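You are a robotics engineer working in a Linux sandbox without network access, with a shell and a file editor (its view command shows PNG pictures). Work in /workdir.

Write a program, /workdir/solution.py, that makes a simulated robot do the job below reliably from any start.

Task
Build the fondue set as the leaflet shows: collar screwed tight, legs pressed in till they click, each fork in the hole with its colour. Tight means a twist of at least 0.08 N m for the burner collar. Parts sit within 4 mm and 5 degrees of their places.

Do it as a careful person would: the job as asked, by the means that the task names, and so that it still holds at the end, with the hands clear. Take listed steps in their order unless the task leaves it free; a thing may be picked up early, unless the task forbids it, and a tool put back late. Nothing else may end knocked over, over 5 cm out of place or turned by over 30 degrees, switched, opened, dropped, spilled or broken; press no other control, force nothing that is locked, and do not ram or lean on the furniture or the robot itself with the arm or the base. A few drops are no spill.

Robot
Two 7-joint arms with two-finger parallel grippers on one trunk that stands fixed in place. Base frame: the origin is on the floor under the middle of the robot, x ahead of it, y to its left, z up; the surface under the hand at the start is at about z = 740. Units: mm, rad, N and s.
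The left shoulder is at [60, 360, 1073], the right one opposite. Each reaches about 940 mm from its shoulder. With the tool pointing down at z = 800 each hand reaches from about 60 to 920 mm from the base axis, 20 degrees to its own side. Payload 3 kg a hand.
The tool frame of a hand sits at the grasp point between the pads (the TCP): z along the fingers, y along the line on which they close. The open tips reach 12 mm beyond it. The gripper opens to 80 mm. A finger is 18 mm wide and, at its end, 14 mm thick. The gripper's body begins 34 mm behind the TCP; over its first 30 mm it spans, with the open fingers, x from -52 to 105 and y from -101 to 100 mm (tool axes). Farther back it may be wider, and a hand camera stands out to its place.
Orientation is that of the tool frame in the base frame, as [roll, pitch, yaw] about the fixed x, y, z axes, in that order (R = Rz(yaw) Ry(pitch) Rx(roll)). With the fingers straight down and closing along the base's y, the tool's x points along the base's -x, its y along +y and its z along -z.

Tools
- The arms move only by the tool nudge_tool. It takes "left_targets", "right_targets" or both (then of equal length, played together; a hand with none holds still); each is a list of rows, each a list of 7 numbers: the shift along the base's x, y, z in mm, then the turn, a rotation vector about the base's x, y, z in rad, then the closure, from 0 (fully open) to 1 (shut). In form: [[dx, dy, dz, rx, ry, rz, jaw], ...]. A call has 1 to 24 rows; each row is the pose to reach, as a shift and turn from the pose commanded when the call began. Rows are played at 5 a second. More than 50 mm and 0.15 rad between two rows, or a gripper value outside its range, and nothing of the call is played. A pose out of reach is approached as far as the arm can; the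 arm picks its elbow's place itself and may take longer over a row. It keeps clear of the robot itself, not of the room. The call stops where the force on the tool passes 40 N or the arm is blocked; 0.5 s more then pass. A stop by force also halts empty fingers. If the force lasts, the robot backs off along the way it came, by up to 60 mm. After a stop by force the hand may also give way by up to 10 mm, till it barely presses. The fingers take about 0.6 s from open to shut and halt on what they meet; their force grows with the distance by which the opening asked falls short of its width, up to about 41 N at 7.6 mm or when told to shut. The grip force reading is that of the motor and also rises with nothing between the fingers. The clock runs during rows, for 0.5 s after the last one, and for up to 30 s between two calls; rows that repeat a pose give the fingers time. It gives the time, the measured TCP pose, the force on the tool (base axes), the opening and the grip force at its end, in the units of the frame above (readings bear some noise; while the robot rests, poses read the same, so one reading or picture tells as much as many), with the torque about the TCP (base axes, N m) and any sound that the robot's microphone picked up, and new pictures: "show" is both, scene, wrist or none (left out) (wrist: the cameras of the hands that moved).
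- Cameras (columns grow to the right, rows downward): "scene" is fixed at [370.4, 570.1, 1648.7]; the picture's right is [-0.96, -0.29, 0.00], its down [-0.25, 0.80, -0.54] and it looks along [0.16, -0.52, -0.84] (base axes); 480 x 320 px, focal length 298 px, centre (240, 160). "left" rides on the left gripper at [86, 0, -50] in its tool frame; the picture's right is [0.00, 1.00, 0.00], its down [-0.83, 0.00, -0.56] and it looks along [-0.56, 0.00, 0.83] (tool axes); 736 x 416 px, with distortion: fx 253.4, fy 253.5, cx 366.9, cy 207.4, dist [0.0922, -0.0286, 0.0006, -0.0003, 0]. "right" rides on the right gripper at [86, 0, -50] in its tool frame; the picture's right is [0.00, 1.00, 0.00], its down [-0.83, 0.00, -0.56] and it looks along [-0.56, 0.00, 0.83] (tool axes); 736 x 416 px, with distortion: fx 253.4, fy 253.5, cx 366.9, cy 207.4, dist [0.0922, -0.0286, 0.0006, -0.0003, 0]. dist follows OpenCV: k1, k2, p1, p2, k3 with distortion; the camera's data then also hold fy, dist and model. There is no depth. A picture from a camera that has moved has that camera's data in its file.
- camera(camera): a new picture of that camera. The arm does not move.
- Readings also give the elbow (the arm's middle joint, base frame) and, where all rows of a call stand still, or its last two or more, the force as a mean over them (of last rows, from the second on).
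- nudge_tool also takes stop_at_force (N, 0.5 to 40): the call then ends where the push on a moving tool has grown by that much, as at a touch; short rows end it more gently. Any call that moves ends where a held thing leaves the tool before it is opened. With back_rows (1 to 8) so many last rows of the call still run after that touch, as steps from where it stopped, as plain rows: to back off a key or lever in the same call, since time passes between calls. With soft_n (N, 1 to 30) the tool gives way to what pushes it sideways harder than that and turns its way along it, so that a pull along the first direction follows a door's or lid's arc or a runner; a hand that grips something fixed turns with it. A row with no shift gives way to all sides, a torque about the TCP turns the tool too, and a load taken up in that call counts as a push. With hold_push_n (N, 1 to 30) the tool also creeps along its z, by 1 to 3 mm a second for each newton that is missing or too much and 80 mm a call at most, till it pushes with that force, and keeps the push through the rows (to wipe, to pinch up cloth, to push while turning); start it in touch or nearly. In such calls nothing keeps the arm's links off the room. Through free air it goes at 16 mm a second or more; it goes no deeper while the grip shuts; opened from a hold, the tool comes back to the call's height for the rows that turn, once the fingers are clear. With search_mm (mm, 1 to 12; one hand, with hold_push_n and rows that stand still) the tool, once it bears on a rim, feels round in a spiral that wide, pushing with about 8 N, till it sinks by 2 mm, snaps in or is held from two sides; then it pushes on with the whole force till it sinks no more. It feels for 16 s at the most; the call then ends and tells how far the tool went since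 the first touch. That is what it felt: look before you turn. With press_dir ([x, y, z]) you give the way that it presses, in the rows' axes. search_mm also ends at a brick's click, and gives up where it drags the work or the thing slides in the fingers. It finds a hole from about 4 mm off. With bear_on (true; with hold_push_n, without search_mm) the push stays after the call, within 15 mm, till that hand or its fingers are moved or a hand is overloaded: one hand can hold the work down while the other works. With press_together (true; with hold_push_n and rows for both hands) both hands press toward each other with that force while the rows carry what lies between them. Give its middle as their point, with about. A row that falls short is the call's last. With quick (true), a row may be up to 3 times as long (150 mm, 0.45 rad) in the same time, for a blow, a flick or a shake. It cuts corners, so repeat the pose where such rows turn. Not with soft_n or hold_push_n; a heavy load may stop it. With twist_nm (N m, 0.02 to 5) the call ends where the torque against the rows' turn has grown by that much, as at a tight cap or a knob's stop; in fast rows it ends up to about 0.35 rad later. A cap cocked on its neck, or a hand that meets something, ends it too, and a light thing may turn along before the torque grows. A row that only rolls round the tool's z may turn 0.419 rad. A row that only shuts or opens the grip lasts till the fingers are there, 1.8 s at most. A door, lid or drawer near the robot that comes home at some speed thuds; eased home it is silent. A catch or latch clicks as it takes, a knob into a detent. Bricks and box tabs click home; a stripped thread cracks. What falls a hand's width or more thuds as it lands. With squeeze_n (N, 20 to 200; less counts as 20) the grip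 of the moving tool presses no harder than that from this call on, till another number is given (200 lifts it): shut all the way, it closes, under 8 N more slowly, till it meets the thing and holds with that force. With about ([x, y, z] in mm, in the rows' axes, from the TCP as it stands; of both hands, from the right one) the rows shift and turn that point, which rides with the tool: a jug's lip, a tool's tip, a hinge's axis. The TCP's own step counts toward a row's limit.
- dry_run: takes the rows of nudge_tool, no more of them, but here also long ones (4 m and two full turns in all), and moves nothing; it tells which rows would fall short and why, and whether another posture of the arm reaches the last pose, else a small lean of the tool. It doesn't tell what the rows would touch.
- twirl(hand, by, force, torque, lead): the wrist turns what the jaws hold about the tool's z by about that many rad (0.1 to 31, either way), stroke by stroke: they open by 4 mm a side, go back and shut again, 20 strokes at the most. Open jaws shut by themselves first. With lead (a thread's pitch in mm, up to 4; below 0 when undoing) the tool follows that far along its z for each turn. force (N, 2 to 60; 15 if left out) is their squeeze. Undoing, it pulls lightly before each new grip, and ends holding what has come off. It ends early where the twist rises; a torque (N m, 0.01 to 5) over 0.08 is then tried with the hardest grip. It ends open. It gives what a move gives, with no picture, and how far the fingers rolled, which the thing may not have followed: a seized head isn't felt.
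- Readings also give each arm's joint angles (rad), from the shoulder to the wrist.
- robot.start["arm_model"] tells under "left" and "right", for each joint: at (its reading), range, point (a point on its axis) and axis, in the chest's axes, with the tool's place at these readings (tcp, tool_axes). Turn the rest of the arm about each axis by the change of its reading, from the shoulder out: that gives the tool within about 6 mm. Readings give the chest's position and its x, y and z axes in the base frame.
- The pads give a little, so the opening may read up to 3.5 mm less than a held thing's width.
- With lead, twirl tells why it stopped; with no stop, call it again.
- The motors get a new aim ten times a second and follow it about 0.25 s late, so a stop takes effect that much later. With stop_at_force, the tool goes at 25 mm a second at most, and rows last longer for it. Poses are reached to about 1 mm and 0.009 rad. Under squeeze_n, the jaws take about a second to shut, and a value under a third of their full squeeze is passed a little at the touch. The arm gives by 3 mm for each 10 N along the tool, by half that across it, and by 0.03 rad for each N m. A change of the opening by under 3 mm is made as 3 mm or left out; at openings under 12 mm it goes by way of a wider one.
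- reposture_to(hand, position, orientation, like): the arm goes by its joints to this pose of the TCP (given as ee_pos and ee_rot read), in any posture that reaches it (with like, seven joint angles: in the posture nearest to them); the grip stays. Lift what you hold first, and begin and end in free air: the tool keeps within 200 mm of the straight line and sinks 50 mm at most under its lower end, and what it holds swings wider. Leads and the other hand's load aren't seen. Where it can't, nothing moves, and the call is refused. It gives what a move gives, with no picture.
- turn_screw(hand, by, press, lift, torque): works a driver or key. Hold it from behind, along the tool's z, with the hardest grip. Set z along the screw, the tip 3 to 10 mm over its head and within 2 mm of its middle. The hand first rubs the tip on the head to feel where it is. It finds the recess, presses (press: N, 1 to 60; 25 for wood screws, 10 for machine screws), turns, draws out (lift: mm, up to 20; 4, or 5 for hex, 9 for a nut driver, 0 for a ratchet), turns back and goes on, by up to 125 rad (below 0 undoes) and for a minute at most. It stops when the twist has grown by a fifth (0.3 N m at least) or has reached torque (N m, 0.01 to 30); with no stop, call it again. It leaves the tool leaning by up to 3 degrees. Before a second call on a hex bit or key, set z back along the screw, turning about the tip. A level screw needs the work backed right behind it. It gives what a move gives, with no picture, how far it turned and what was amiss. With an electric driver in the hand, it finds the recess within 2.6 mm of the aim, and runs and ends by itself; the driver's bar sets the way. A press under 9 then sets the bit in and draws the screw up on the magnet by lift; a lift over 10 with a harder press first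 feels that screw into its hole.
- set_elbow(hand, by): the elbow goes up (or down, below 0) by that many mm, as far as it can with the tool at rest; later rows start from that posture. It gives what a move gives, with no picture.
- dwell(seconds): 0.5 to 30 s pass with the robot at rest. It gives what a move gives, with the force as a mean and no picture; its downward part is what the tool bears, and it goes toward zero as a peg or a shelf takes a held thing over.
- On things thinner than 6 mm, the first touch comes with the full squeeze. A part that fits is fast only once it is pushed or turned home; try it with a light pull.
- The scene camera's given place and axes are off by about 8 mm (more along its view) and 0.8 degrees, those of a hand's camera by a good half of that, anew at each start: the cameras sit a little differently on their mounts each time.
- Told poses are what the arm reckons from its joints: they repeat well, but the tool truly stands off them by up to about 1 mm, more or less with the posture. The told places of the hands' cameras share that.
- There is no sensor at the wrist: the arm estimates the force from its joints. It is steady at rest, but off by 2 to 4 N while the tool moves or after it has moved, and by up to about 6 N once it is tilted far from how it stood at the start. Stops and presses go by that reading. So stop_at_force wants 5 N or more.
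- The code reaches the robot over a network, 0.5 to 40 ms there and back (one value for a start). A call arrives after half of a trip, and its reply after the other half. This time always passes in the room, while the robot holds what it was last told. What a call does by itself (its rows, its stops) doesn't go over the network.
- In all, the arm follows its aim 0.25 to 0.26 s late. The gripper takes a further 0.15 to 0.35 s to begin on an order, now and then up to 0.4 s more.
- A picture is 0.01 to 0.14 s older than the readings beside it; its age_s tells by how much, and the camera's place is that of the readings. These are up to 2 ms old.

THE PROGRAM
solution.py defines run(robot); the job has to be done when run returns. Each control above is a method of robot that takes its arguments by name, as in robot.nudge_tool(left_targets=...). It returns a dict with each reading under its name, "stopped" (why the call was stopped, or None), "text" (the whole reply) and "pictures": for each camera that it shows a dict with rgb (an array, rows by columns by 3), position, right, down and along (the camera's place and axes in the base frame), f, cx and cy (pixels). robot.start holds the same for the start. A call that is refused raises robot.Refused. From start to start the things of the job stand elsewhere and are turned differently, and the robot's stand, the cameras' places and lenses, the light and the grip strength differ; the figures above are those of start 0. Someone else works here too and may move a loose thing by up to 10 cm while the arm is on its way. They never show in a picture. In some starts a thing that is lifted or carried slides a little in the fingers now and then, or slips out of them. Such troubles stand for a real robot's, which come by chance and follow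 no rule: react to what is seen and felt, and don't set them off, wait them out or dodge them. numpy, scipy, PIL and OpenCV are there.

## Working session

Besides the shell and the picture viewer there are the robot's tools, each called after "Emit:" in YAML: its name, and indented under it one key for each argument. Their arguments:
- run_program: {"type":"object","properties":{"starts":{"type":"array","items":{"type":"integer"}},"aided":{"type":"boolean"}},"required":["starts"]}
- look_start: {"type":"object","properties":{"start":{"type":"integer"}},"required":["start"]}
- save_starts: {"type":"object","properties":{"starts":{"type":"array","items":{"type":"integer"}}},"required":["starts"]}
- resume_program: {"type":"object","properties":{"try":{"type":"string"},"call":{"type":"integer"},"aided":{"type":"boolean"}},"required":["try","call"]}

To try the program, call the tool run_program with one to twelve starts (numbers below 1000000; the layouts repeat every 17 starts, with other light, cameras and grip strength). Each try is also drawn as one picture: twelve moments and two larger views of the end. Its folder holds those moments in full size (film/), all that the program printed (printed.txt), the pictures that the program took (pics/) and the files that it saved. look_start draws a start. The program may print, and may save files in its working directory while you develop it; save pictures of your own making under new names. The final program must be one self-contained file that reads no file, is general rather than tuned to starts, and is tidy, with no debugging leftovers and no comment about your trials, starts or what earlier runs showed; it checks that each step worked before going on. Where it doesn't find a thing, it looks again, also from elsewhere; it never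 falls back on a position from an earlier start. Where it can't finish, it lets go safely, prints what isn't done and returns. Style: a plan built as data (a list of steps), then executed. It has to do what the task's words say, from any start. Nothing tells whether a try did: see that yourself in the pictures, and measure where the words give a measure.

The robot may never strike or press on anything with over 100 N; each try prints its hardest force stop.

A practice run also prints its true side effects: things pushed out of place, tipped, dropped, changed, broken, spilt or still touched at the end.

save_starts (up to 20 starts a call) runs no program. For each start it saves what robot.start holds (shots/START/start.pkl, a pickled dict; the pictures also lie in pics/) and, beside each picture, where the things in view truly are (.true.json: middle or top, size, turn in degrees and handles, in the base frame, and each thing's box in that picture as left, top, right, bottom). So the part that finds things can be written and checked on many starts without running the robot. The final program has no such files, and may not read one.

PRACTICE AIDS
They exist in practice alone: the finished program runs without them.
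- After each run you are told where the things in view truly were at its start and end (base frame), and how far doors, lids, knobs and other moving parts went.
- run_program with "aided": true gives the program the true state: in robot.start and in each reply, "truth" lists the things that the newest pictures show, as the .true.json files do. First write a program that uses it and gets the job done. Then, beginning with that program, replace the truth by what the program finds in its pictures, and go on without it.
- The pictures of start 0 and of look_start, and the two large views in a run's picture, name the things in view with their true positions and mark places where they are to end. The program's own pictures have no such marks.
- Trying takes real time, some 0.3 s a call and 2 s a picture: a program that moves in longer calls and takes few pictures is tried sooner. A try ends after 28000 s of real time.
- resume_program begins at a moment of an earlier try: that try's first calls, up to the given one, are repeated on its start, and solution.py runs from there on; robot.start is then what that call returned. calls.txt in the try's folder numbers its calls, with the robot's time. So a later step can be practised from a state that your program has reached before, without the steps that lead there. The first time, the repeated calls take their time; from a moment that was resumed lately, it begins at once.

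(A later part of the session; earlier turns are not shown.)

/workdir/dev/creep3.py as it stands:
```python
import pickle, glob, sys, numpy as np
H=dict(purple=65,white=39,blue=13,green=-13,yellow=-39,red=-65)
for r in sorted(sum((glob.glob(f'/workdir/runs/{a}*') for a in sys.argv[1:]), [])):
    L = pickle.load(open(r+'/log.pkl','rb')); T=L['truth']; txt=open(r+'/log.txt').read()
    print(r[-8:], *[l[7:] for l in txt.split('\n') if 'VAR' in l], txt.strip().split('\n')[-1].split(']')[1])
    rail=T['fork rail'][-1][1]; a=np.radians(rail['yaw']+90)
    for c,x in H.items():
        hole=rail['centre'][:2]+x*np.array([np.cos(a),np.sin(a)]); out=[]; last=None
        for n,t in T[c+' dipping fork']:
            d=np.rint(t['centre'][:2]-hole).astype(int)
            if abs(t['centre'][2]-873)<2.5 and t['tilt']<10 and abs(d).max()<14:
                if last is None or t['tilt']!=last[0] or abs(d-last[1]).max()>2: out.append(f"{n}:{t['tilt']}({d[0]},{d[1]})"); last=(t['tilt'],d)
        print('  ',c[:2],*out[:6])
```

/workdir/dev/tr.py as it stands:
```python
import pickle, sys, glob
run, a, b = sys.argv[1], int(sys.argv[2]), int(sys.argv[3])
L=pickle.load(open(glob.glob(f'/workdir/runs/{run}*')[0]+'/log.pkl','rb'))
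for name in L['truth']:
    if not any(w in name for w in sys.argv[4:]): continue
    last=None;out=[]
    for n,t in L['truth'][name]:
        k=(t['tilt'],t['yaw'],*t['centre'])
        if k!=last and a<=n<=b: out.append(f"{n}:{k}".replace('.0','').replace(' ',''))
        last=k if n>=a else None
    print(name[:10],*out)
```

Emit:
run_program:
  starts: [105,111,109,110,112,104,113,119,120,121,122,123]
  aided: true

```text
start 105: the program ran to its end; ended at 919 s after 484 calls; force stops 0; side effects: none; picture: runs/043_start105/film.png
truly, at the start (base frame, mm): fondue board middle [663.0, -200.0, 761.0], turned -90.0 degrees; burner bowl middle [531.0, -456.0, 753.0], turned -78.0 degrees; fuel cup middle [487.0, -364.0, 756.0], turned -55.0 degrees; snuffer middle [748.0, -416.0, 753.0], turned -142.0 degrees; pot ring middle [541.0, -661.0, 748.0], turned 57.0 degrees; cheese pot middle [793.0, -640.0, 778.0], turned 86.0 degrees; fork rail middle [873.0, 186.0, 762.0], turned -47.0 degrees; red dipping fork middle [643.0, 142.0, 760.0], turned -86.0 degrees; yellow dipping fork middle [635.0, 244.0, 760.0], turned -86.0 degrees; green dipping fork middle [649.0, 74.0, 760.0], turned -86.0 degrees; blue dipping fork middle [638.0, 210.0, 760.0], turned -86.0 degrees; white dipping fork middle [646.0, 108.0, 760.0], turned -86.0 degrees; purple dipping fork middle [640.0, 176.0, 760.0], turned -86.0 degrees; pickle bowl middle [802.0, 37.0, 761.0], turned 82.0 degrees; pickle bowl middle [827.0, -101.0, 761.0], turned 13.0 degrees; pickle bowl middle [862.0, -233.0, 761.0], turned 179.0 degrees
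truly, at the end (base frame, mm): fondue board middle [663.0, -200.0, 761.0], turned -90.0 degrees; burner bowl middle [531.0, -456.0, 753.0], turned -78.0 degrees; fuel cup middle [487.0, -364.0, 756.0], turned -55.0 degrees; snuffer middle [748.0, -416.0, 753.0], turned -142.0 degrees; pot ring middle [541.0, -661.0, 748.0], turned 57.0 degrees; cheese pot middle [793.0, -640.0, 778.0], turned 86.0 degrees; fork rail middle [662.0, -55.0, 788.0], turned -90.0 degrees; red dipping fork middle [594.0, -52.0, 873.0], turned 110.0 degrees; yellow dipping fork middle [620.0, -51.0, 873.0], turned 107.0 degrees; green dipping fork middle [646.0, -50.0, 873.0], turned 113.0 degrees; blue dipping fork middle [671.0, -50.0, 873.0], turned 109.0 degrees; white dipping fork middle [696.0, -50.0, 873.0], turned 112.0 degrees; purple dipping fork middle [722.0, -49.0, 873.0], turned 112.0 degrees; pickle bowl middle [802.0, 37.0, 761.0], turned 82.0 degrees; pickle bowl middle [827.0, -101.0, 761.0], turned 13.0 degrees; pickle bowl middle [862.0, -233.0, 761.0], turned 179.0 degrees

start 111: the program ran to its end; ended at 886 s after 472 calls; force stops 0; side effects: none; picture: runs/043_start111/film.png
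truly, at the start (base frame, mm): fondue board middle [544.0, 10.0, 761.0], turned -90.0 degrees; burner bowl middle [407.0, -261.0, 753.0], turned -85.0 degrees; fuel cup middle [371.0, -86.0, 756.0], turned 135.0 degrees; snuffer middle [339.0, 105.0, 753.0], turned 112.0 degrees; pot ring middle [436.0, -418.0, 748.0], turned -10.0 degrees; cheese pot middle [613.0, -317.0, 778.0], turned -2.0 degrees; fork rail middle [665.0, 364.0, 762.0], turned 10.0 degrees; red dipping fork middle [472.0, 335.0, 760.0], turned -84.0 degrees; yellow dipping fork middle [460.0, 436.0, 760.0], turned -84.0 degrees; green dipping fork middle [480.0, 267.0, 760.0], turned -84.0 degrees; blue dipping fork middle [464.0, 402.0, 760.0], turned -84.0 degrees; white dipping fork middle [476.0, 301.0, 760.0], turned -84.0 degrees; purple dipping fork middle [468.0, 369.0, 760.0], turned -84.0 degrees; pickle bowl middle [740.0, -8.0, 761.0], turned 6.0 degrees; pickle bowl middle [740.0, -103.0, 761.0], turned 3.0 degrees; pickle bowl middle [759.0, 185.0, 761.0], turned 43.0 degrees
truly, at the end (base frame, mm): fondue board middle [544.0, 10.0, 761.0], turned -90.0 degrees; burner bowl middle [407.0, -261.0, 753.0], turned -85.0 degrees; fuel cup middle [371.0, -86.0, 756.0], turned 135.0 degrees; snuffer middle [339.0, 105.0, 753.0], turned 112.0 degrees; pot ring middle [436.0, -418.0, 748.0], turned -10.0 degrees; cheese pot middle [613.0, -317.0, 778.0], turned -2.0 degrees; fork rail middle [543.0, 156.0, 788.0], turned -90.0 degrees; red dipping fork middle [474.0, 159.0, 873.0], turned 108.0 degrees; yellow dipping fork middle [502.0, 159.0, 873.0], turned 108.0 degrees; green dipping fork middle [528.0, 159.0, 874.0], turned 113.0 degrees; blue dipping fork middle [553.0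, 159.0, 873.0], turned 109.0 degrees; white dipping fork middle [577.0, 159.0, 873.0], turned 113.0 degrees; purple dipping fork middle [603.0, 159.0, 873.0], turned 114.0 degrees; pickle bowl middle [740.0, -8.0, 761.0], turned 6.0 degrees; pickle bowl middle [740.0, -103.0, 761.0], turned 3.0 degrees; pickle bowl middle [759.0, 185.0, 761.0], turned 43.0 degrees

start 109: the program ran to its end; ended at 1207 s after 593 calls; force stops 0; side effects: w fork white is still touched; w fork purple is still touched; picture: runs/043_start109/film.png
truly, at the start (base frame, mm): fondue board middle [667.0, 7.0, 761.0], turned -92.0 degrees; burner bowl middle [539.0, -302.0, 753.0], turned 12.0 degrees; fuel cup middle [516.0, -198.0, 756.0], turned -176.0 degrees; snuffer middle [498.0, 71.0, 753.0], turned -73.0 degrees; pot ring middle [564.0, -471.0, 748.0], turned 165.0 degrees; cheese pot middle [830.0, -344.0, 778.0], turned -63.0 degrees; fork rail middle [818.0, 351.0, 762.0], turned -177.0 degrees; red dipping fork middle [643.0, 386.0, 760.0], turned -91.0 degrees; yellow dipping fork middle [645.0, 488.0, 760.0], turned -91.0 degrees; green dipping fork middle [642.0, 318.0, 760.0], turned -91.0 degrees; blue dipping fork middle [645.0, 454.0, 760.0], turned -91.0 degrees; white dipping fork middle [643.0, 352.0, 760.0], turned -91.0 degrees; purple dipping fork middle [644.0, 420.0, 760.0], turned -91.0 degrees; pickle bowl middle [834.0, 142.0, 761.0], turned 124.0 degrees; pickle bowl middle [838.0, 11.0, 761.0], turned 19.0 degrees; pickle bowl middle [846.0, -157.0, 761.0], turned 36.0 degrees
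truly, at the end (base frame, mm): fondue board middle [667.0, 7.0, 761.0], turned -92.0 degrees; burner bowl middle [539.0, -302.0, 753.0], turned 12.0 degrees; fuel cup middle [516.0, -198.0, 756.0], turned -176.0 degrees; snuffer middle [498.0, 71.0, 753.0], turned -73.0 degrees; pot ring middle [564.0, -471.0, 748.0], turned 165.0 degrees; cheese pot middle [830.0, -344.0, 778.0], turned -63.0 degrees; fork rail middle [670.0, 152.0, 789.0], turned -92.0 degrees; green dipping fork middle [650.0, 160.0, 873.0], turned 66.0 degrees; blue dipping fork middle [714.0, 245.0, 746.0], turned 90.0 degrees; white dipping fork middle [702.0, 158.0, 873.0], turned 111.0 degrees; purple dipping fork middle [728.0, 143.0, 873.0], turned 110.0 degrees; pickle bowl middle [834.0, 142.0, 761.0], turned 124.0 degrees; pickle bowl middle [838.0, 11.0, 761.0], turned 19.0 degrees; pickle bowl middle [846.0, -157.0, 761.0], turned 36.0 degrees; burner collar middle [469.0, -83.0, 752.0], turned -2.0 degrees; fork rest middle [636.0, 405.0, 751.0], turned -92.0 degrees
le "solution.py", line 861, in stay
    return self.call("nudge_tool", **{f"{self.name}_targets": [[0, 0, 0, 0, 0, 0, self.jaw]] * rows}, **options)
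  File "solution.py", line 829, in call
    raise Trouble(f"the {self.name} arm touched something")
<run_path>.Trouble: the left arm touched something

start 110: the program ran to its end; ended at 1032 s after 552 calls; force stops 0; side effects: none; picture: runs/043_start110/film.png
truly, at the start (base frame, mm): fondue board middle [663.0, -150.0, 761.0], turned -90.0 degrees; burner bowl middle [497.0, -416.0, 753.0], turned -95.0 degrees; fuel cup middle [605.0, -376.0, 756.0], turned -128.0 degrees; snuffer middle [486.0, -107.0, 753.0], turned -163.0 degrees; pot ring middle [526.0, -627.0, 748.0], turned 63.0 degrees; cheese pot middle [805.0, -536.0, 778.0], turned -29.0 degrees; fork rail middle [852.0, 158.0, 762.0], turned -37.0 degrees; red dipping fork middle [537.0, 208.0, 760.0], turned -86.0 degrees; yellow dipping fork middle [529.0, 309.0, 760.0], turned -86.0 degrees; green dipping fork middle [541.0, 140.0, 760.0], turned -86.0 degrees; blue dipping fork middle [532.0, 275.0, 760.0], turned -86.0 degrees; white dipping fork middle [539.0, 174.0, 760.0], turned -86.0 degrees; purple dipping fork middle [534.0, 242.0, 760.0], turned -86.0 degrees; pickle bowl middle [863.0, -60.0, 761.0], turned -2.0 degrees; pickle bowl middle [829.0, -149.0, 761.0], turned -85.0 degrees; pickle bowl middle [834.0, -295.0, 761.0], turned -149.0 degrees
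truly, at the end (base frame, mm): fondue board middle [663.0, -150.0, 761.0], turned -90.0 degrees; burner bowl middle [497.0, -416.0, 753.0], turned -95.0 degrees; fuel cup middle [605.0, -376.0, 756.0], turned -128.0 degrees; snuffer middle [486.0, -107.0, 753.0], turned -163.0 degrees; pot ring middle [526.0, -627.0, 748.0], turned 63.0 degrees; cheese pot middle [805.0, -536.0, 778.0], turned -29.0 degrees; fork rail middle [662.0, -5.0, 788.0], turned -90.0 degrees; red dipping fork middle [594.0, -1.0, 873.0], turned 110.0 degrees; yellow dipping fork middle [620.0, -1.0, 873.0], turned 110.0 degrees; green dipping fork middle [642.0, 3.0, 873.0], turned 112.0 degrees; blue dipping fork middle [668.0, 1.0, 873.0], turned 112.0 degrees; white dipping fork middle [694.0, 1.0, 873.0], turned -112.0 degrees; purple dipping fork middle [720.0, 1.0, 873.0], turned 112.0 degrees; pickle bowl middle [863.0, -60.0, 761.0], turned -2.0 degrees; pickle bowl middle [829.0, -149.0, 761.0], turned -85.0 degrees; pickle bowl middle [834.0, -295.0, 761.0], turned -149.0 degrees

start 112: the program ran to its end; ended at 1072 s after 559 calls; force stops 0; side effects: none; picture: runs/043_start112/film.png
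truly, at the start (base frame, mm): fondue board middle [557.0, 45.0, 761.0], turned -88.0 degrees; burner bowl middle [476.0, -220.0, 753.0], turned -101.0 degrees; snuffer middle [373.0, 39.0, 753.0], turned -90.0 degrees; pot ring middle [426.0, -382.0, 748.0], turned -7.0 degrees; cheese pot middle [652.0, -411.0, 778.0], turned 87.0 degrees; fork rail middle [775.0, 393.0, 762.0], turned -168.0 degrees; red dipping fork middle [551.0, 378.0, 760.0], turned -95.0 degrees; yellow dipping fork middle [558.0, 480.0, 760.0], turned -95.0 degrees; green dipping fork middle [546.0, 310.0, 760.0], turned -95.0 degrees; blue dipping fork middle [556.0, 446.0, 760.0], turned -95.0 degrees; white dipping fork middle [548.0, 344.0, 760.0], turned -95.0 degrees; purple dipping fork middle [553.0, 412.0, 760.0], turned -95.0 degrees; pickle bowl middle [741.0, 179.0, 761.0], turned 165.0 degrees; pickle bowl middle [594.0, -241.0, 761.0], turned 85.0 degrees; pickle bowl middle [749.0, -90.0, 761.0], turned -106.0 degrees; burner collar middle [382.0, -45.0, 752.0], turned -7.0 degrees
truly, at the end (base frame, mm): fondue board middle [557.0, 45.0, 761.0], turned -88.0 degrees; burner bowl middle [476.0, -220.0, 753.0], turned -101.0 degrees; fuel cup middle [398.0, -139.0, 756.0], turned 89.0 degrees; snuffer middle [373.0, 39.0, 753.0], turned -90.0 degrees; pot ring middle [426.0, -382.0, 748.0], turned -7.0 degrees; cheese pot middle [652.0, -411.0, 778.0], turned 87.0 degrees; fork rail middle [552.0, 190.0, 788.0], turned -88.0 degrees; red dipping fork middle [451.0, 190.0, 829.0], turned 107.0 degrees; yellow dipping fork middle [520.0, 193.0, 873.0], turned 115.0 degrees; green dipping fork middle [546.0, 195.0, 873.0], turned 115.0 degrees; blue dipping fork middle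 [565.0, 195.0, 873.0], turned 112.0 degrees; white dipping fork middle [585.0, 197.0, 873.0], turned 115.0 degrees; purple dipping fork middle [612.0, 199.0, 873.0], turned 115.0 degrees; pickle bowl middle [741.0, 179.0, 761.0], turned 165.0 degrees; pickle bowl middle [594.0, -241.0, 761.0], turned 85.0 degrees; pickle bowl middle [749.0, -90.0, 761.0], turned -106.0 degrees
)
  File "solution.py", line 1150, in nearest_arm
    park(scene, scene.partner(arm))
  File "solution.py", line 1102, in park
    travel(scene, arm, home)
  File "solution.py", line 1085, in travel
    raise Trouble(f"the {arm.name} arm finds no way")
<run_path>.Trouble: the right arm finds no way

start 104: the program ran to its end; ended at 840 s after 455 calls; force stops 0; side effects: none; picture: runs/043_start104/film.png
truly, at the start (base frame, mm): fondue board middle [661.0, 8.0, 761.0], turned -90.0 degrees; burner bowl middle [548.0, -281.0, 753.0], turned -157.0 degrees; fuel cup middle [499.0, -167.0, 756.0], turned -59.0 degrees; snuffer middle [495.0, 20.0, 753.0], turned -3.0 degrees; pot ring middle [593.0, -466.0, 748.0], turned -11.0 degrees; cheese pot middle [836.0, -392.0, 778.0], turned -13.0 degrees; fork rail middle [929.0, 359.0, 762.0], turned 62.0 degrees; red dipping fork middle [640.0, 364.0, 760.0], turned -106.0 degrees; yellow dipping fork middle [669.0, 462.0, 760.0], turned -106.0 degrees; green dipping fork middle [621.0, 298.0, 760.0], turned -106.0 degrees; blue dipping fork middle [659.0, 429.0, 760.0], turned -106.0 degrees; white dipping fork middle [631.0, 331.0, 760.0], turned -106.0 degrees; purple dipping fork middle [650.0, 396.0, 760.0], turned -106.0 degrees; pickle bowl middle [834.0, 131.0, 761.0], turned -152.0 degrees; pickle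 bowl middle [833.0, 21.0, 761.0], turned -35.0 degrees; pickle bowl middle [842.0, -182.0, 761.0], turned -7.0 degrees
truly, at the end (base frame, mm): fondue board middle [661.0, 8.0, 761.0], turned -90.0 degrees; burner bowl middle [548.0, -281.0, 753.0], turned -157.0 degrees; fuel cup middle [499.0, -167.0, 756.0], turned -59.0 degrees; snuffer middle [495.0, 20.0, 753.0], turned -3.0 degrees; pot ring middle [593.0, -466.0, 748.0], turned -11.0 degrees; cheese pot middle [836.0, -392.0, 778.0], turned -13.0 degrees; fork rail middle [661.0, 154.0, 788.0], turned -90.0 degrees; red dipping fork middle [593.0, 157.0, 874.0], turned 113.0 degrees; yellow dipping fork middle [629.0, 156.0, 873.0], turned 112.0 degrees; green dipping fork middle [648.0, 158.0, 873.0], turned 109.0 degrees; blue dipping fork middle [668.0, 159.0, 873.0], turned 112.0 degrees; white dipping fork middle [693.0, 160.0, 873.0], turned 112.0 degrees; purple dipping fork middle [719.0, 159.0, 873.0], turned 112.0 degrees; pickle bowl middle [834.0, 131.0, 761.0], turned -152.0 degrees; pickle bowl middle [833.0, 21.0, 761.0], turned -35.0 degrees; pickle bowl middle [842.0, -182.0, 761.0], turned -7.0 degrees

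start 113: the program ran to its end; ended at 730 s after 391 calls; force stops 0; side effects: none; picture: runs/043_start113/film.png
truly, at the start (base frame, mm): fondue board middle [660.0, -94.0, 761.0], turned -90.0 degrees; burner bowl middle [511.0, -352.0, 753.0], turned 50.0 degrees; fuel cup middle [501.0, -247.0, 756.0], turned 131.0 degrees; snuffer middle [482.0, -69.0, 753.0], turned 40.0 degrees; pot ring middle [510.0, -512.0, 748.0], turned -96.0 degrees; cheese pot middle [728.0, -382.0, 778.0], turned 91.0 degrees; fork rail middle [824.0, 198.0, 762.0], turned 95.0 degrees; red dipping fork middle [578.0, 252.0, 760.0], turned -83.0 degrees; yellow dipping fork middle [565.0, 354.0, 760.0], turned -83.0 degrees; green dipping fork middle [587.0, 185.0, 760.0], turned -83.0 degrees; blue dipping fork middle [569.0, 320.0, 760.0], turned -83.0 degrees; white dipping fork middle [582.0, 219.0, 760.0], turned -83.0 degrees; purple dipping fork middle [574.0, 286.0, 760.0], turned -83.0 degrees; pickle bowl middle [825.0, 52.0, 761.0], turned -114.0 degrees; pickle bowl middle [842.0, -82.0, 761.0], turned -133.0 degrees; pickle bowl middle [822.0, -185.0, 761.0], turned -69.0 degrees
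truly, at the end (base frame, mm): fondue board middle [660.0, -94.0, 761.0], turned -90.0 degrees; burner bowl middle [511.0, -352.0, 753.0], turned 50.0 degrees; fuel cup middle [501.0, -247.0, 756.0], turned 131.0 degrees; snuffer middle [482.0, -69.0, 753.0], turned 40.0 degrees; pot ring middle [510.0, -512.0, 748.0], turned -96.0 degrees; cheese pot middle [728.0, -382.0, 778.0], turned 91.0 degrees; fork rail middle [659.0, 52.0, 788.0], turned -90.0 degrees; red dipping fork middle [591.0, 55.0, 873.0], turned 113.0 degrees; yellow dipping fork middle [618.0, 55.0, 874.0], turned 113.0 degrees; green dipping fork middle [643.0, 55.0, 873.0], turned 109.0 degrees; blue dipping fork middle [667.0, 55.0, 873.0], turned 109.0 degrees; white dipping fork middle [691.0, 57.0, 873.0], turned 112.0 degrees; purple dipping fork middle [717.0, 57.0, 873.0], turned 112.0 degrees; pickle bowl middle [825.0, 52.0, 761.0], turned -114.0 degrees; pickle bowl middle [842.0, -82.0, 761.0], turned -133.0 degrees; pickle bowl middle [822.0, -185.0, 761.0], turned -69.0 degrees

start 119: the program ran to its end; ended at 842 s after 437 calls; force stops 0; side effects: none; picture: runs/043_start119/film.png
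truly, at the start (base frame, mm): fondue board middle [667.0, -30.0, 761.0], turned -89.0 degrees; burner bowl middle [495.0, -261.0, 753.0], turned -99.0 degrees; fuel cup middle [461.0, -187.0, 756.0], turned -175.0 degrees; snuffer middle [471.0, -9.0, 753.0], turned -75.0 degrees; pot ring middle [518.0, -458.0, 748.0], turned -22.0 degrees; cheese pot middle [766.0, -388.0, 778.0], turned 90.0 degrees; fork rail middle [745.0, 340.0, 762.0], turned -177.0 degrees; red dipping fork middle [531.0, 318.0, 760.0], turned -95.0 degrees; yellow dipping fork middle [540.0, 420.0, 760.0], turned -95.0 degrees; green dipping fork middle [526.0, 250.0, 760.0], turned -95.0 degrees; blue dipping fork middle [537.0, 386.0, 760.0], turned -95.0 degrees; white dipping fork middle [528.0, 284.0, 760.0], turned -95.0 degrees; purple dipping fork middle [534.0, 352.0, 760.0], turned -95.0 degrees; pickle bowl middle [826.0, 214.0, 761.0], turned -136.0 degrees; pickle bowl middle [846.0, 87.0, 761.0], turned 131.0 degrees; pickle bowl middle [839.0, -168.0, 761.0], turned -43.0 degrees
truly, at the end (base frame, mm): fondue board middle [667.0, -30.0, 761.0], turned -89.0 degrees; burner bowl middle [495.0, -261.0, 753.0], turned -99.0 degrees; fuel cup middle [461.0, -187.0, 756.0], turned -175.0 degrees; snuffer middle [471.0, -9.0, 753.0], turned -75.0 degrees; pot ring middle [518.0, -458.0, 748.0], turned -22.0 degrees; cheese pot middle [766.0, -388.0, 778.0], turned 90.0 degrees; fork rail middle [663.0, 115.0, 788.0], turned -89.0 degrees; red dipping fork middle [594.0, 116.0, 873.0], turned 110.0 degrees; yellow dipping fork middle [621.0, 117.0, 874.0], turned 109.0 degrees; green dipping fork middle [645.0, 119.0, 873.0], turned 111.0 degrees; blue dipping fork middle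 [669.0, 120.0, 873.0], turned 111.0 degrees; white dipping fork middle [696.0, 121.0, 873.0], turned 114.0 degrees; purple dipping fork middle [721.0, 122.0, 873.0], turned 113.0 degrees; pickle bowl middle [826.0, 214.0, 761.0], turned -136.0 degrees; pickle bowl middle [846.0, 87.0, 761.0], turned 131.0 degrees; pickle bowl middle [839.0, -168.0, 761.0], turned -43.0 degrees

start 120: the program ran to its end; ended at 838 s after 454 calls; force stops 0; side effects: none; picture: runs/043_start120/film.png
truly, at the start (base frame, mm): fondue board middle [560.0, 9.0, 761.0], turned -90.0 degrees; burner bowl middle [411.0, -242.0, 753.0], turned -80.0 degrees; fuel cup middle [361.0, -126.0, 756.0], turned -82.0 degrees; snuffer middle [373.0, 26.0, 753.0], turned -90.0 degrees; pot ring middle [412.0, -409.0, 748.0], turned -53.0 degrees; cheese pot middle [668.0, -433.0, 778.0], turned -36.0 degrees; fork rail middle [821.0, 232.0, 762.0], turned 84.0 degrees; red dipping fork middle [577.0, 340.0, 760.0], turned -98.0 degrees; yellow dipping fork middle [590.0, 441.0, 760.0], turned -98.0 degrees; green dipping fork middle [568.0, 273.0, 760.0], turned -98.0 degrees; blue dipping fork middle [586.0, 407.0, 760.0], turned -98.0 degrees; white dipping fork middle [572.0, 306.0, 760.0], turned -98.0 degrees; purple dipping fork middle [581.0, 374.0, 760.0], turned -98.0 degrees; pickle bowl middle [748.0, 79.0, 761.0], turned -125.0 degrees; pickle bowl middle [705.0, -245.0, 761.0], turned -5.0 degrees; pickle bowl middle [738.0, -23.0, 761.0], turned -87.0 degrees
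truly, at the end (base frame, mm): fondue board middle [560.0, 9.0, 761.0], turned -90.0 degrees; burner bowl middle [411.0, -242.0, 753.0], turned -80.0 degrees; fuel cup middle [361.0, -126.0, 756.0], turned -82.0 degrees; snuffer middle [373.0, 26.0, 753.0], turned -90.0 degrees; pot ring middle [412.0, -409.0, 748.0], turned -53.0 degrees; cheese pot middle [668.0, -433.0, 778.0], turned -36.0 degrees; fork rail middle [560.0, 155.0, 788.0], turned -90.0 degrees; red dipping fork middle [492.0, 159.0, 873.0], turned 112.0 degrees; yellow dipping fork middle [517.0, 159.0, 873.0], turned 112.0 degrees; green dipping fork middle [542.0, 159.0, 873.0], turned 113.0 degrees; blue dipping fork middle [568.0, 158.0, 873.0], turned 111.0 degrees; white dipping fork middle [593.0, 161.0, 873.0], turned 113.0 degrees; purple dipping fork middle [619.0, 160.0, 873.0], turned 67.0 degrees; pickle bowl middle [748.0, 79.0, 761.0], turned -125.0 degrees; pickle bowl middle [705.0, -245.0, 761.0], turned -5.0 degrees; pickle bowl middle [738.0, -23.0, 761.0], turned -87.0 degrees

start 121: the program ran to its end; ended at 821 s after 444 calls; force stops 0; side effects: none; picture: runs/043_start121/film.png
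truly, at the start (base frame, mm): fondue board middle [661.0, 8.0, 761.0], turned -90.0 degrees; burner bowl middle [548.0, -281.0, 753.0], turned -157.0 degrees; fuel cup middle [499.0, -167.0, 756.0], turned -59.0 degrees; snuffer middle [495.0, 20.0, 753.0], turned -3.0 degrees; pot ring middle [593.0, -466.0, 748.0], turned -11.0 degrees; cheese pot middle [836.0, -392.0, 778.0], turned -13.0 degrees; fork rail middle [929.0, 359.0, 762.0], turned 62.0 degrees; red dipping fork middle [640.0, 364.0, 760.0], turned -106.0 degrees; yellow dipping fork middle [669.0, 462.0, 760.0], turned -106.0 degrees; green dipping fork middle [621.0, 298.0, 760.0], turned -106.0 degrees; blue dipping fork middle [659.0, 429.0, 760.0], turned -106.0 degrees; white dipping fork middle [631.0, 331.0, 760.0], turned -106.0 degrees; purple dipping fork middle [650.0, 396.0, 760.0], turned -106.0 degrees; pickle bowl middle [834.0, 131.0, 761.0], turned -152.0 degrees; pickle bowl middle [833.0, 21.0, 761.0], turned -35.0 degrees; pickle bowl middle [842.0, -182.0, 761.0], turned -7.0 degrees
truly, at the end (base frame, mm): fondue board middle [661.0, 8.0, 761.0], turned -90.0 degrees; burner bowl middle [548.0, -281.0, 753.0], turned -157.0 degrees; fuel cup middle [499.0, -167.0, 756.0], turned -59.0 degrees; snuffer middle [495.0, 20.0, 753.0], turned -3.0 degrees; pot ring middle [593.0, -466.0, 748.0], turned -11.0 degrees; cheese pot middle [836.0, -392.0, 778.0], turned -13.0 degrees; fork rail middle [661.0, 154.0, 788.0], turned -90.0 degrees; red dipping fork middle [593.0, 157.0, 873.0], turned 107.0 degrees; yellow dipping fork middle [619.0, 158.0, 873.0], turned 107.0 degrees; green dipping fork middle [644.0, 158.0, 873.0], turned 108.0 degrees; blue dipping fork middle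 [669.0, 159.0, 873.0], turned 112.0 degrees; white dipping fork middle [693.0, 160.0, 873.0], turned 112.0 degrees; purple dipping fork middle [720.0, 159.0, 873.0], turned 112.0 degrees; pickle bowl middle [834.0, 131.0, 761.0], turned -152.0 degrees; pickle bowl middle [833.0, 21.0, 761.0], turned -35.0 degrees; pickle bowl middle [842.0, -182.0, 761.0], turned -7.0 degrees

start 122: the program ran to its end; ended at 922 s after 491 calls; force stops 0; side effects: none; picture: runs/043_start122/film.png
truly, at the start (base frame, mm): fondue board middle [663.0, -200.0, 761.0], turned -90.0 degrees; burner bowl middle [531.0, -456.0, 753.0], turned -78.0 degrees; fuel cup middle [487.0, -364.0, 756.0], turned -55.0 degrees; snuffer middle [748.0, -416.0, 753.0], turned -142.0 degrees; pot ring middle [541.0, -660.0, 748.0], turned 57.0 degrees; cheese pot middle [793.0, -640.0, 778.0], turned 86.0 degrees; fork rail middle [873.0, 186.0, 762.0], turned -47.0 degrees; red dipping fork middle [643.0, 142.0, 760.0], turned -86.0 degrees; yellow dipping fork middle [635.0, 244.0, 760.0], turned -86.0 degrees; green dipping fork middle [649.0, 75.0, 760.0], turned -86.0 degrees; blue dipping fork middle [637.0, 210.0, 760.0], turned -86.0 degrees; white dipping fork middle [646.0, 109.0, 760.0], turned -86.0 degrees; purple dipping fork middle [640.0, 176.0, 760.0], turned -86.0 degrees; pickle bowl middle [802.0, 38.0, 761.0], turned 82.0 degrees; pickle bowl middle [827.0, -101.0, 761.0], turned 13.0 degrees; pickle bowl middle [862.0, -233.0, 761.0], turned 179.0 degrees
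truly, at the end (base frame, mm): fondue board middle [663.0, -200.0, 761.0], turned -90.0 degrees; burner bowl middle [531.0, -456.0, 753.0], turned -78.0 degrees; fuel cup middle [487.0, -364.0, 756.0], turned -55.0 degrees; snuffer middle [748.0, -416.0, 753.0], turned -142.0 degrees; pot ring middle [541.0, -660.0, 748.0], turned 57.0 degrees; cheese pot middle [793.0, -640.0, 778.0], turned 86.0 degrees; fork rail middle [662.0, -54.0, 788.0], turned -90.0 degrees; red dipping fork middle [593.0, -51.0, 873.0], turned 110.0 degrees; yellow dipping fork middle [621.0, -51.0, 874.0], turned 109.0 degrees; green dipping fork middle [644.0, -49.0, 873.0], turned 112.0 degrees; blue dipping fork middle [669.0, -50.0, 873.0], turned 110.0 degrees; white dipping fork middle [696.0, -50.0, 873.0], turned 113.0 degrees; purple dipping fork middle [720.0, -49.0, 873.0], turned 112.0 degrees; pickle bowl middle [802.0, 38.0, 761.0], turned 82.0 degrees; pickle bowl middle [827.0, -101.0, 761.0], turned 13.0 degrees; pickle bowl middle [862.0, -233.0, 761.0], turned 179.0 degrees

start 123: the program ran to its end; ended at 849 s after 443 calls; force stops 0; side effects: none; picture: runs/043_start123/film.png
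truly, at the start (base frame, mm): fondue board middle [656.0, -109.0, 761.0], turned -90.0 degrees; burner bowl middle [507.0, -364.0, 753.0], turned -79.0 degrees; fuel cup middle [481.0, -256.0, 756.0], turned -70.0 degrees; snuffer middle [484.0, -105.0, 753.0], turned -103.0 degrees; pot ring middle [530.0, -523.0, 748.0], turned -100.0 degrees; cheese pot middle [751.0, -486.0, 778.0], turned -154.0 degrees; fork rail middle [848.0, 82.0, 762.0], turned 177.0 degrees; red dipping fork middle [564.0, 272.0, 760.0], turned -66.0 degrees; yellow dipping fork middle [521.0, 365.0, 760.0], turned -66.0 degrees; green dipping fork middle [592.0, 211.0, 760.0], turned -66.0 degrees; blue dipping fork middle [535.0, 334.0, 760.0], turned -66.0 degrees; white dipping fork middle [578.0, 242.0, 760.0], turned -66.0 degrees; purple dipping fork middle [550.0, 303.0, 760.0], turned -66.0 degrees; pickle bowl middle [829.0, 242.0, 761.0], turned 94.0 degrees; pickle bowl middle [831.0, -124.0, 761.0], turned -128.0 degrees; pickle bowl middle [826.0, -241.0, 761.0], turned 39.0 degrees
truly, at the end (base frame, mm): fondue board middle [656.0, -109.0, 761.0], turned -90.0 degrees; burner bowl middle [507.0, -364.0, 753.0], turned -79.0 degrees; fuel cup middle [481.0, -256.0, 756.0], turned -70.0 degrees; snuffer middle [484.0, -105.0, 753.0], turned -103.0 degrees; pot ring middle [530.0, -523.0, 748.0], turned -100.0 degrees; cheese pot middle [751.0, -486.0, 778.0], turned -154.0 degrees; fork rail middle [656.0, 36.0, 788.0], turned -90.0 degrees; red dipping fork middle [587.0, 40.0, 873.0], turned 112.0 degrees; yellow dipping fork middle [613.0, 40.0, 873.0], turned 112.0 degrees; green dipping fork middle [639.0, 40.0, 873.0], turned 112.0 degrees; blue dipping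 fork middle [663.0, 41.0, 873.0], turned 112.0 degrees; white dipping fork middle [689.0, 42.0, 873.0], turned 112.0 degrees; purple dipping fork middle [715.0, 44.0, 873.0], turned 112.0 degrees; pickle bowl middle [829.0, 242.0, 761.0], turned 94.0 degrees; pickle bowl middle [831.0, -124.0, 761.0], turned -128.0 degrees; pickle bowl middle [826.0, -241.0, 761.0], turned 39.0 degrees
```

```bash
cd /workdir && python3 dev/creep3.py 043; grep -h '!! M' runs/043*/log.txt
```

```text
start104 VAR ((-2.1, 2.1), (-0.013, 0.013), 0, 1)  END rss=324 t=840 real=1049
   pu 157:2(-1,2) 158:5(-6,2) 331:6(-7,5)
   wh 221:2(-1,2) 222:3(-4,3) 331:6(-7,6)
   bl 290:1(-1,2) 291:2(-3,2) 331:5(-6,5)
   gr 332:1(-2,2) 333:2(-3,4) 390:3(-3,4) 392:2(0,4)
   ye 390:2(2,3) 392:4(7,2)
   re 437:1(-3,3) 438:2(-3,3)
start105 VAR ((-2.4, 2.4), (-0.013, 0.013), 0, 0)  END rss=362 t=919 real=1055
   pu 157:2(-2,3) 229:3(-4,5) 277:4(-5,5)
   wh 230:2(-3,3) 277:3(-4,4) 407:4(-5,5)
   bl 278:2(-3,4) 406:3(-4,5)
   gr 355:2(-3,3) 406:3(-3,5)
   ye 407:2(-3,4)
   re 460:2(-3,3)
start109 VAR ((-2.8, 2.8), (-0.013, 0.013), 0, 1)  END rss=338 t=1207 real=1581
   pu 147:2(-2,4) 295:4(-5,7) 296:5(-6,7) 448:4(-6,4) 449:5(-8,-3) 450:8(-8,-9)
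   wh 190:2(-2,4) 295:5(-5,7) 448:4(-6,2) 449:5(-8,-1) 450:8(-8,-9) 455:7(-8,-7)
   bl
   gr 296:2(-3,5) 453:2(-5,2) 455:5(-5,8) 480:9(-8,-12) 487:7(-8,-6) 509:9(-8,-11)
   ye 341:2(-3,4) 450:6(-4,-9) 452:7(-4,-9) 455:6(-5,-6) 475:9(-6,-13) 487:7(-8,-6)
   re 385:2(-3,4) 450:7(-5,-9) 455:6(-7,-7) 480:9(-7,-12) 487:7(-8,-7) 509:9(-8,-12)
start110 VAR ((-2.8, 2.8), (-0.013, 0.013), 1.5, 1)  END rss=314 t=1032 real=1216
   pu 162:2(-2,4) 164:4(-5,4) 352:5(-6,5) 467:6(-7,6)
   wh 276:2(-2,4) 278:5(-7,5) 352:6(-7,5)
   bl 353:2(-1,4) 355:5(-7,4) 467:6(-7,5)
   gr 410:2(-2,4) 412:5(-5,6) 463:4(-5,6) 467:5(-6,6) 468:6(-6,7) 526:7(-7,8)
   ye 468:2(-3,4)
   re 526:2(-3,4)
start111 VAR ((-2.1, 2.1), (-0.013, 0.013), 0, 1)  END rss=336 t=886 real=1072
   pu 153:1(-2,2) 213:2(-3,2) 257:3(-5,3) 346:4(-5,3)
   wh 214:1(-1,2) 257:3(-5,3)
   bl 258:2(-2,3)
   gr 345:1(-2,2)
   ye 392:2(-2,3)
   re 443:2(-3,3) 444:3(-4,3)
start112 VAR ((-2.1, 2.1), (-0.013, 0.013), 0, 1)  END rss=325 t=1072 real=1338
   pu 143:1(-4,3) 144:2(-5,4) 255:3(-6,6) 333:4(-6,6)
   wh 209:2(-4,4) 211:3(-7,4) 255:4(-8,5) 334:5(-8,6) 466:4(-6,6)
   bl 256:2(-4,4) 465:2(-1,5) 466:3(0,5)
   gr 333:2(-4,3) 433:5(5,4)
   ye 379:2(-4,3) 424:1(-3,3) 433:5(5,4) 466:6(7,4) 467:5(7,4)
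   re
start113 VAR ((-2.8, 2.8), (-0.013, 0.013), 1.5, 1)  END rss=324 t=730 real=947
   pu 147:2(-1,2) 149:5(-6,2) 251:6(-6,4)
   wh 211:2(-1,2) 213:5(-5,3) 247:4(-4,3) 251:6(-6,4)
   bl 252:2(-2,2) 289:3(-4,3)
   gr 290:2(-2,3)
   ye 332:1(-2,3) 334:2(-2,3)
   re 371:2(-3,3)
start119 VAR ((-2.4, 2.4), (-0.013, 0.013), 0, 0)  END rss=324 t=842 real=1051
   pu 162:2(-2,4) 163:3(-4,4) 323:4(-4,6) 379:5(-7,6) 424:6(-7,6)
   wh 226:2(-2,3) 379:4(-6,5)
   bl 271:2(-2,4) 272:3(-4,4) 323:4(-5,5) 379:5(-7,5) 422:6(-7,5)
   gr 324:2(-2,3) 379:3(-5,3) 424:4(-5,4)
   ye 380:1(-2,3)
   re 423:2(-3,2)
start120 VAR ((-2.8, 2.8), (-0.013, 0.013), 0, 1)  END rss=365 t=838 real=1048
   pu 167:2(-2,2) 284:3(-5,4) 391:4(-6,5)
   wh 236:2(-2,2) 284:4(-5,5) 391:5(-6,6)
   bl 284:2(-3,3) 286:1(-3,3) 345:2(-3,3) 391:3(-5,3)
   gr 346:2(-2,3) 347:3(-4,3)
   ye 392:2(-3,3)
   re 435:2(-3,4)
start121 VAR ((-2.4, 2.4), (-0.013, 0.013), 0, 0)  END rss=332 t=821 real=1008
   pu 166:1(-1,2) 167:2(-3,2) 292:3(-3,3) 334:4(-5,4) 422:5(-6,5)
   wh 230:2(-2,3) 231:3(-4,3) 334:5(-6,5) 377:6(-7,6)
   bl 292:2(-2,2) 334:3(-4,4) 377:4(-5,5)
   gr 335:2(-2,3) 377:3(-4,4)
   ye 378:2(-3,4)
   re 423:2(-3,3)
start122 VAR ((-2.8, 2.8), (-0.013, 0.013), 0, 1)  END rss=382 t=922 real=1076
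   pu 154:2(-1,3) 156:4(-5,3) 288:5(-6,3) 467:6(-7,5)
   wh 237:2(-2,2) 417:4(-5,4)
   bl 288:2(-2,2) 417:4(-5,4)
   gr 368:2(-2,2) 417:4(-5,4)
   ye 418:1(-2,3) 468:2(-2,3)
   re 468:2(-3,3)
start123 VAR ((-2.8, 2.8), (-0.013, 0.013), 1.5, 1)  END rss=324 t=849 real=1073
   pu 179:1(-2,2) 181:3(-3,5) 308:4(-3,6) 346:6(-5,7)
   wh 242:2(-3,3) 309:3(-4,4) 346:4(-5,5) 426:5(-6,6)
   bl 309:2(-2,4) 311:3(-4,4) 346:4(-6,5) 390:5(-6,5)
   gr 347:2(-3,4)
   ye 389:2(-3,4)
   re 427:2(-3,4) 429:3(-4,4)
[223] !! Mishap with the blue fork: it slipped out of the fingers.
[239] !! Mishap with the blue fork: no hand can take it.
[239] !! Mishap with the blue fork: no hand can take it.
[239] !! Mishap with the blue fork: no hand can take it.
[239] !! Mishap with the blue fork: no hand can take it.
[239] !! Mishap with the blue fork: no hand can take it.
[239] !! Mishap with the blue fork: no hand can take it.
[239] !! Mishap with the blue fork: no hand can take it.
[239] !! Mishap with the blue fork: no hand can take it.
[239] !! Mishap with the blue fork: no hand can take it.
[253] !! Mishap with the green fork: it slipped out of the fingers.
[578] !! Mishap with the blue fork: the left arm touched something.
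[582] !! Mishap with the blue fork: the left arm touched something.
[586] !! Mishap with the blue fork: the left arm touched something.
[587] !! Mishap with the blue fork: the left arm touched something.
[588] !! Mishap with the blue fork: the left arm touched something.
[589] !! Mishap with the blue fork: the left arm touched something.
[590] !! Mishap with the blue fork: the left arm touched something.
[591] !! Mishap with the blue fork: the left arm touched something.
[592] !! Mishap with the blue fork: the left arm touched something.
[593] !! Mishap with the blue fork: the left arm touched something.
[233] !! Mishap with the white fork: it slipped out of the fingers.
[282] !! Mishap with the green fork: it slipped out of the fingers.
[497] !! Mishap with the red fork: it does not sit right.
[559] !! Mishap with the red fork: the right arm finds no way.
[559] !! Mishap with the red fork: the right arm finds no way.
[559] !! Mishap with the red fork: the right arm finds no way.
[559] !! Mishap with the red fork: the right arm finds no way.
[559] !! Mishap with the red fork: the right arm finds no way.
[559] !! Mishap with the red fork: the right arm finds no way.
[559] !! Mishap with the red fork: the right arm finds no way.
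[559] !! Mishap with the red fork: the right arm finds no way.
[559] !! Mishap with the red fork: the right arm finds no way.
[559] !! Mishap with the red fork: the right arm finds no way.
[559] !! Mishap with the red fork: the right arm finds no way.
[559] !! Mishap with the red fork: the right arm finds no way.
[559] !! Mishap with the red fork: the right arm finds no way.
[559] !! Mishap with the red fork: the right arm finds no way.
[559] !! Mishap with the red fork: the right arm finds no way.
[559] !! Mishap with the red fork: the right arm finds no way.
[559] !! Mishap with the red fork: the right arm finds no way.
[559] !! Mishap with the red fork: the right arm finds no way.
[559] !! Mishap with the red fork: the right arm finds no way.
[70] !! Mishap with the fork rail: it is not where it was.
[122] !! Mishap with the purple fork: it slipped out of the fingers.
[74] !! Mishap with the fork rail: it is not where it was.
```

```bash
cd /workdir && grep -v '    fit' runs/043_start112/log.txt | awk -F'[][]' '$2>=380' | cut -c1-230 | uniq | head -60; python3 dev/tr.py 043_start112 400 560 red
```

```text
[391] === 19 red fork t=730 real=915
[391]   pick left [550. 377. 761.] cost 0.7 grip [  4.   0. 138.] z [-0.96  0.   -0.28] q [-0.2   0.12  0.19  2.7   0.21  0.05 -0.32]
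[402]   picked: op 10.8 F [-0.4  0.9 -1.1] M [0.09 0.1  0.03]
[404]   insert
[433]    l {'stop_at_force': 7} [481.3 187.3 944.2] F [-0.8 -0.1  0.4] op 10.3 | stopped in row 5 
[436]    l {'stop_at_force': 7} [483.  186.6 943.9] F [1.  0.2 0.7] op 10.3 | stopped in row 6 
[439]    l {'stop_at_force': 7} [482.1 188.7 943.9] F [ 0.3 -0.1 -1.7] op 10.3 | stopped in row 6 
[442]    l {'stop_at_force': 7} [480.3 187.7 943.6] F [ 0.7 -0.2 -1.9] op 10.3 | stopped in row 6 
[445]    l {'stop_at_force': 7} [480.2 185.2 943.2] F [-1.2  0.2  0.9] op 10.3 | stopped in row 6 
[448]    l {'stop_at_force': 7} [481.2 186.3 943.1] F [0.6 1.1 1.9] op 10.3 | stopped in row 5 
[459]    l {'stop_at_force': 7} [480.5 187.2 942.5] F [-0.6 -1.3 -0.4] op 10.3 | stopped in row 6 
[462]    l {'stop_at_force': 7} [481.5 187.1 942. ] F [-1.2 -0.5  1.6] op 10.3 | stopped in row 7 
[465]    l {'stop_at_force': 7} [476.  191.8 910.2] F [-0.2  0.8  0.4] op 10.3 | stopped in row 19 
[465]   inserted at [ 2.54 -3.8   6.49] F [-0.2  0.8  0.4]
[466]   pressed [475.9 192.4 905.4] [-2.6  2.1  0.4] [ 0.05 -0.13  0.04]
[497] !! Mishap with the red fork: it does not sit right.
[505]     fallen red fork 2 160 0.02 [498. 190. 986.] 80 (163.7, [451.0, 190.0, 829.0], 35)
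[513]     fallen red fork 4 160 0.02 [535. 197. 983.] 100 (175.9, [451.0, 190.0, 829.0], 35)
[520]     fallen red fork 2 160 0.02 [577. 144. 770.] 87 (146.9, [451.0, 190.0, 829.0], 35)
[535]     fallen red fork 2 160 0.06 [607. 315. 765.] 88 (209.7, [451.0, 190.0, 829.0], 35)
[539]     fallen red fork 3 30 0.00
[552]     fallen red fork 2 160 0.08 [ 581. -134.  767.] 83 (354.6, [451.0, 190.0, 829.0], 35)
[559]     fallen red fork 3 30 0.06 [ 575. -136.  744.] 88 (359.2, [451.0, 190.0, 829.0], 35)
[559] !! Mishap with the red fork: the right arm finds no way.
[559] nd_again(scene, thing)
[559] END rss=325 t=1072 real=1338
red dippin 400:(90,-95,551,378,760) 403:(90,-95,550,378,795) 405:(104,-100,545,376,995) 406:(95,-124,525,341,1002) 407:(72,-159,504,310,987) 409:(47,164,495,282,983) 410:(21,127,491,236,991) 411:(14,115,486,187,964) 424:(14,115,486,187,926) 432:(14,115,486,187,923) 433:(15,115,486,188,915) 434:(15,115,486,188,923) 435:(15,114,487,188,923) 436:(15,114,488,187,915) 437:(15,114,487,186,923) 438:(15,114,486,188,924) 439:(16,114,487,189,915) 440:(16,114,486,189,924) 441:(16,114,485,187,923) 442:(17,113,484,188,915) 443:(17,113,484,188,924) 444:(17,113,484,187,923) 445:(17,113,484,185,914) 446:(17,113,485,186,924) 448:(17,113,485,186,914) 449:(17,113,485,186,923) 458:(17,113,485,188,924) 459:(18,114,484,188,914) 460:(18,114,484,187,924) 461:(18,113,485,188,923) 462:(19,113,484,187,913) 463:(19,113,484,187,924) 464:(19,113,484,189,924) 465:(22,113,477,192,883) 466:(23,113,477,192,878) 467:(35,107,451,190,829)
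```

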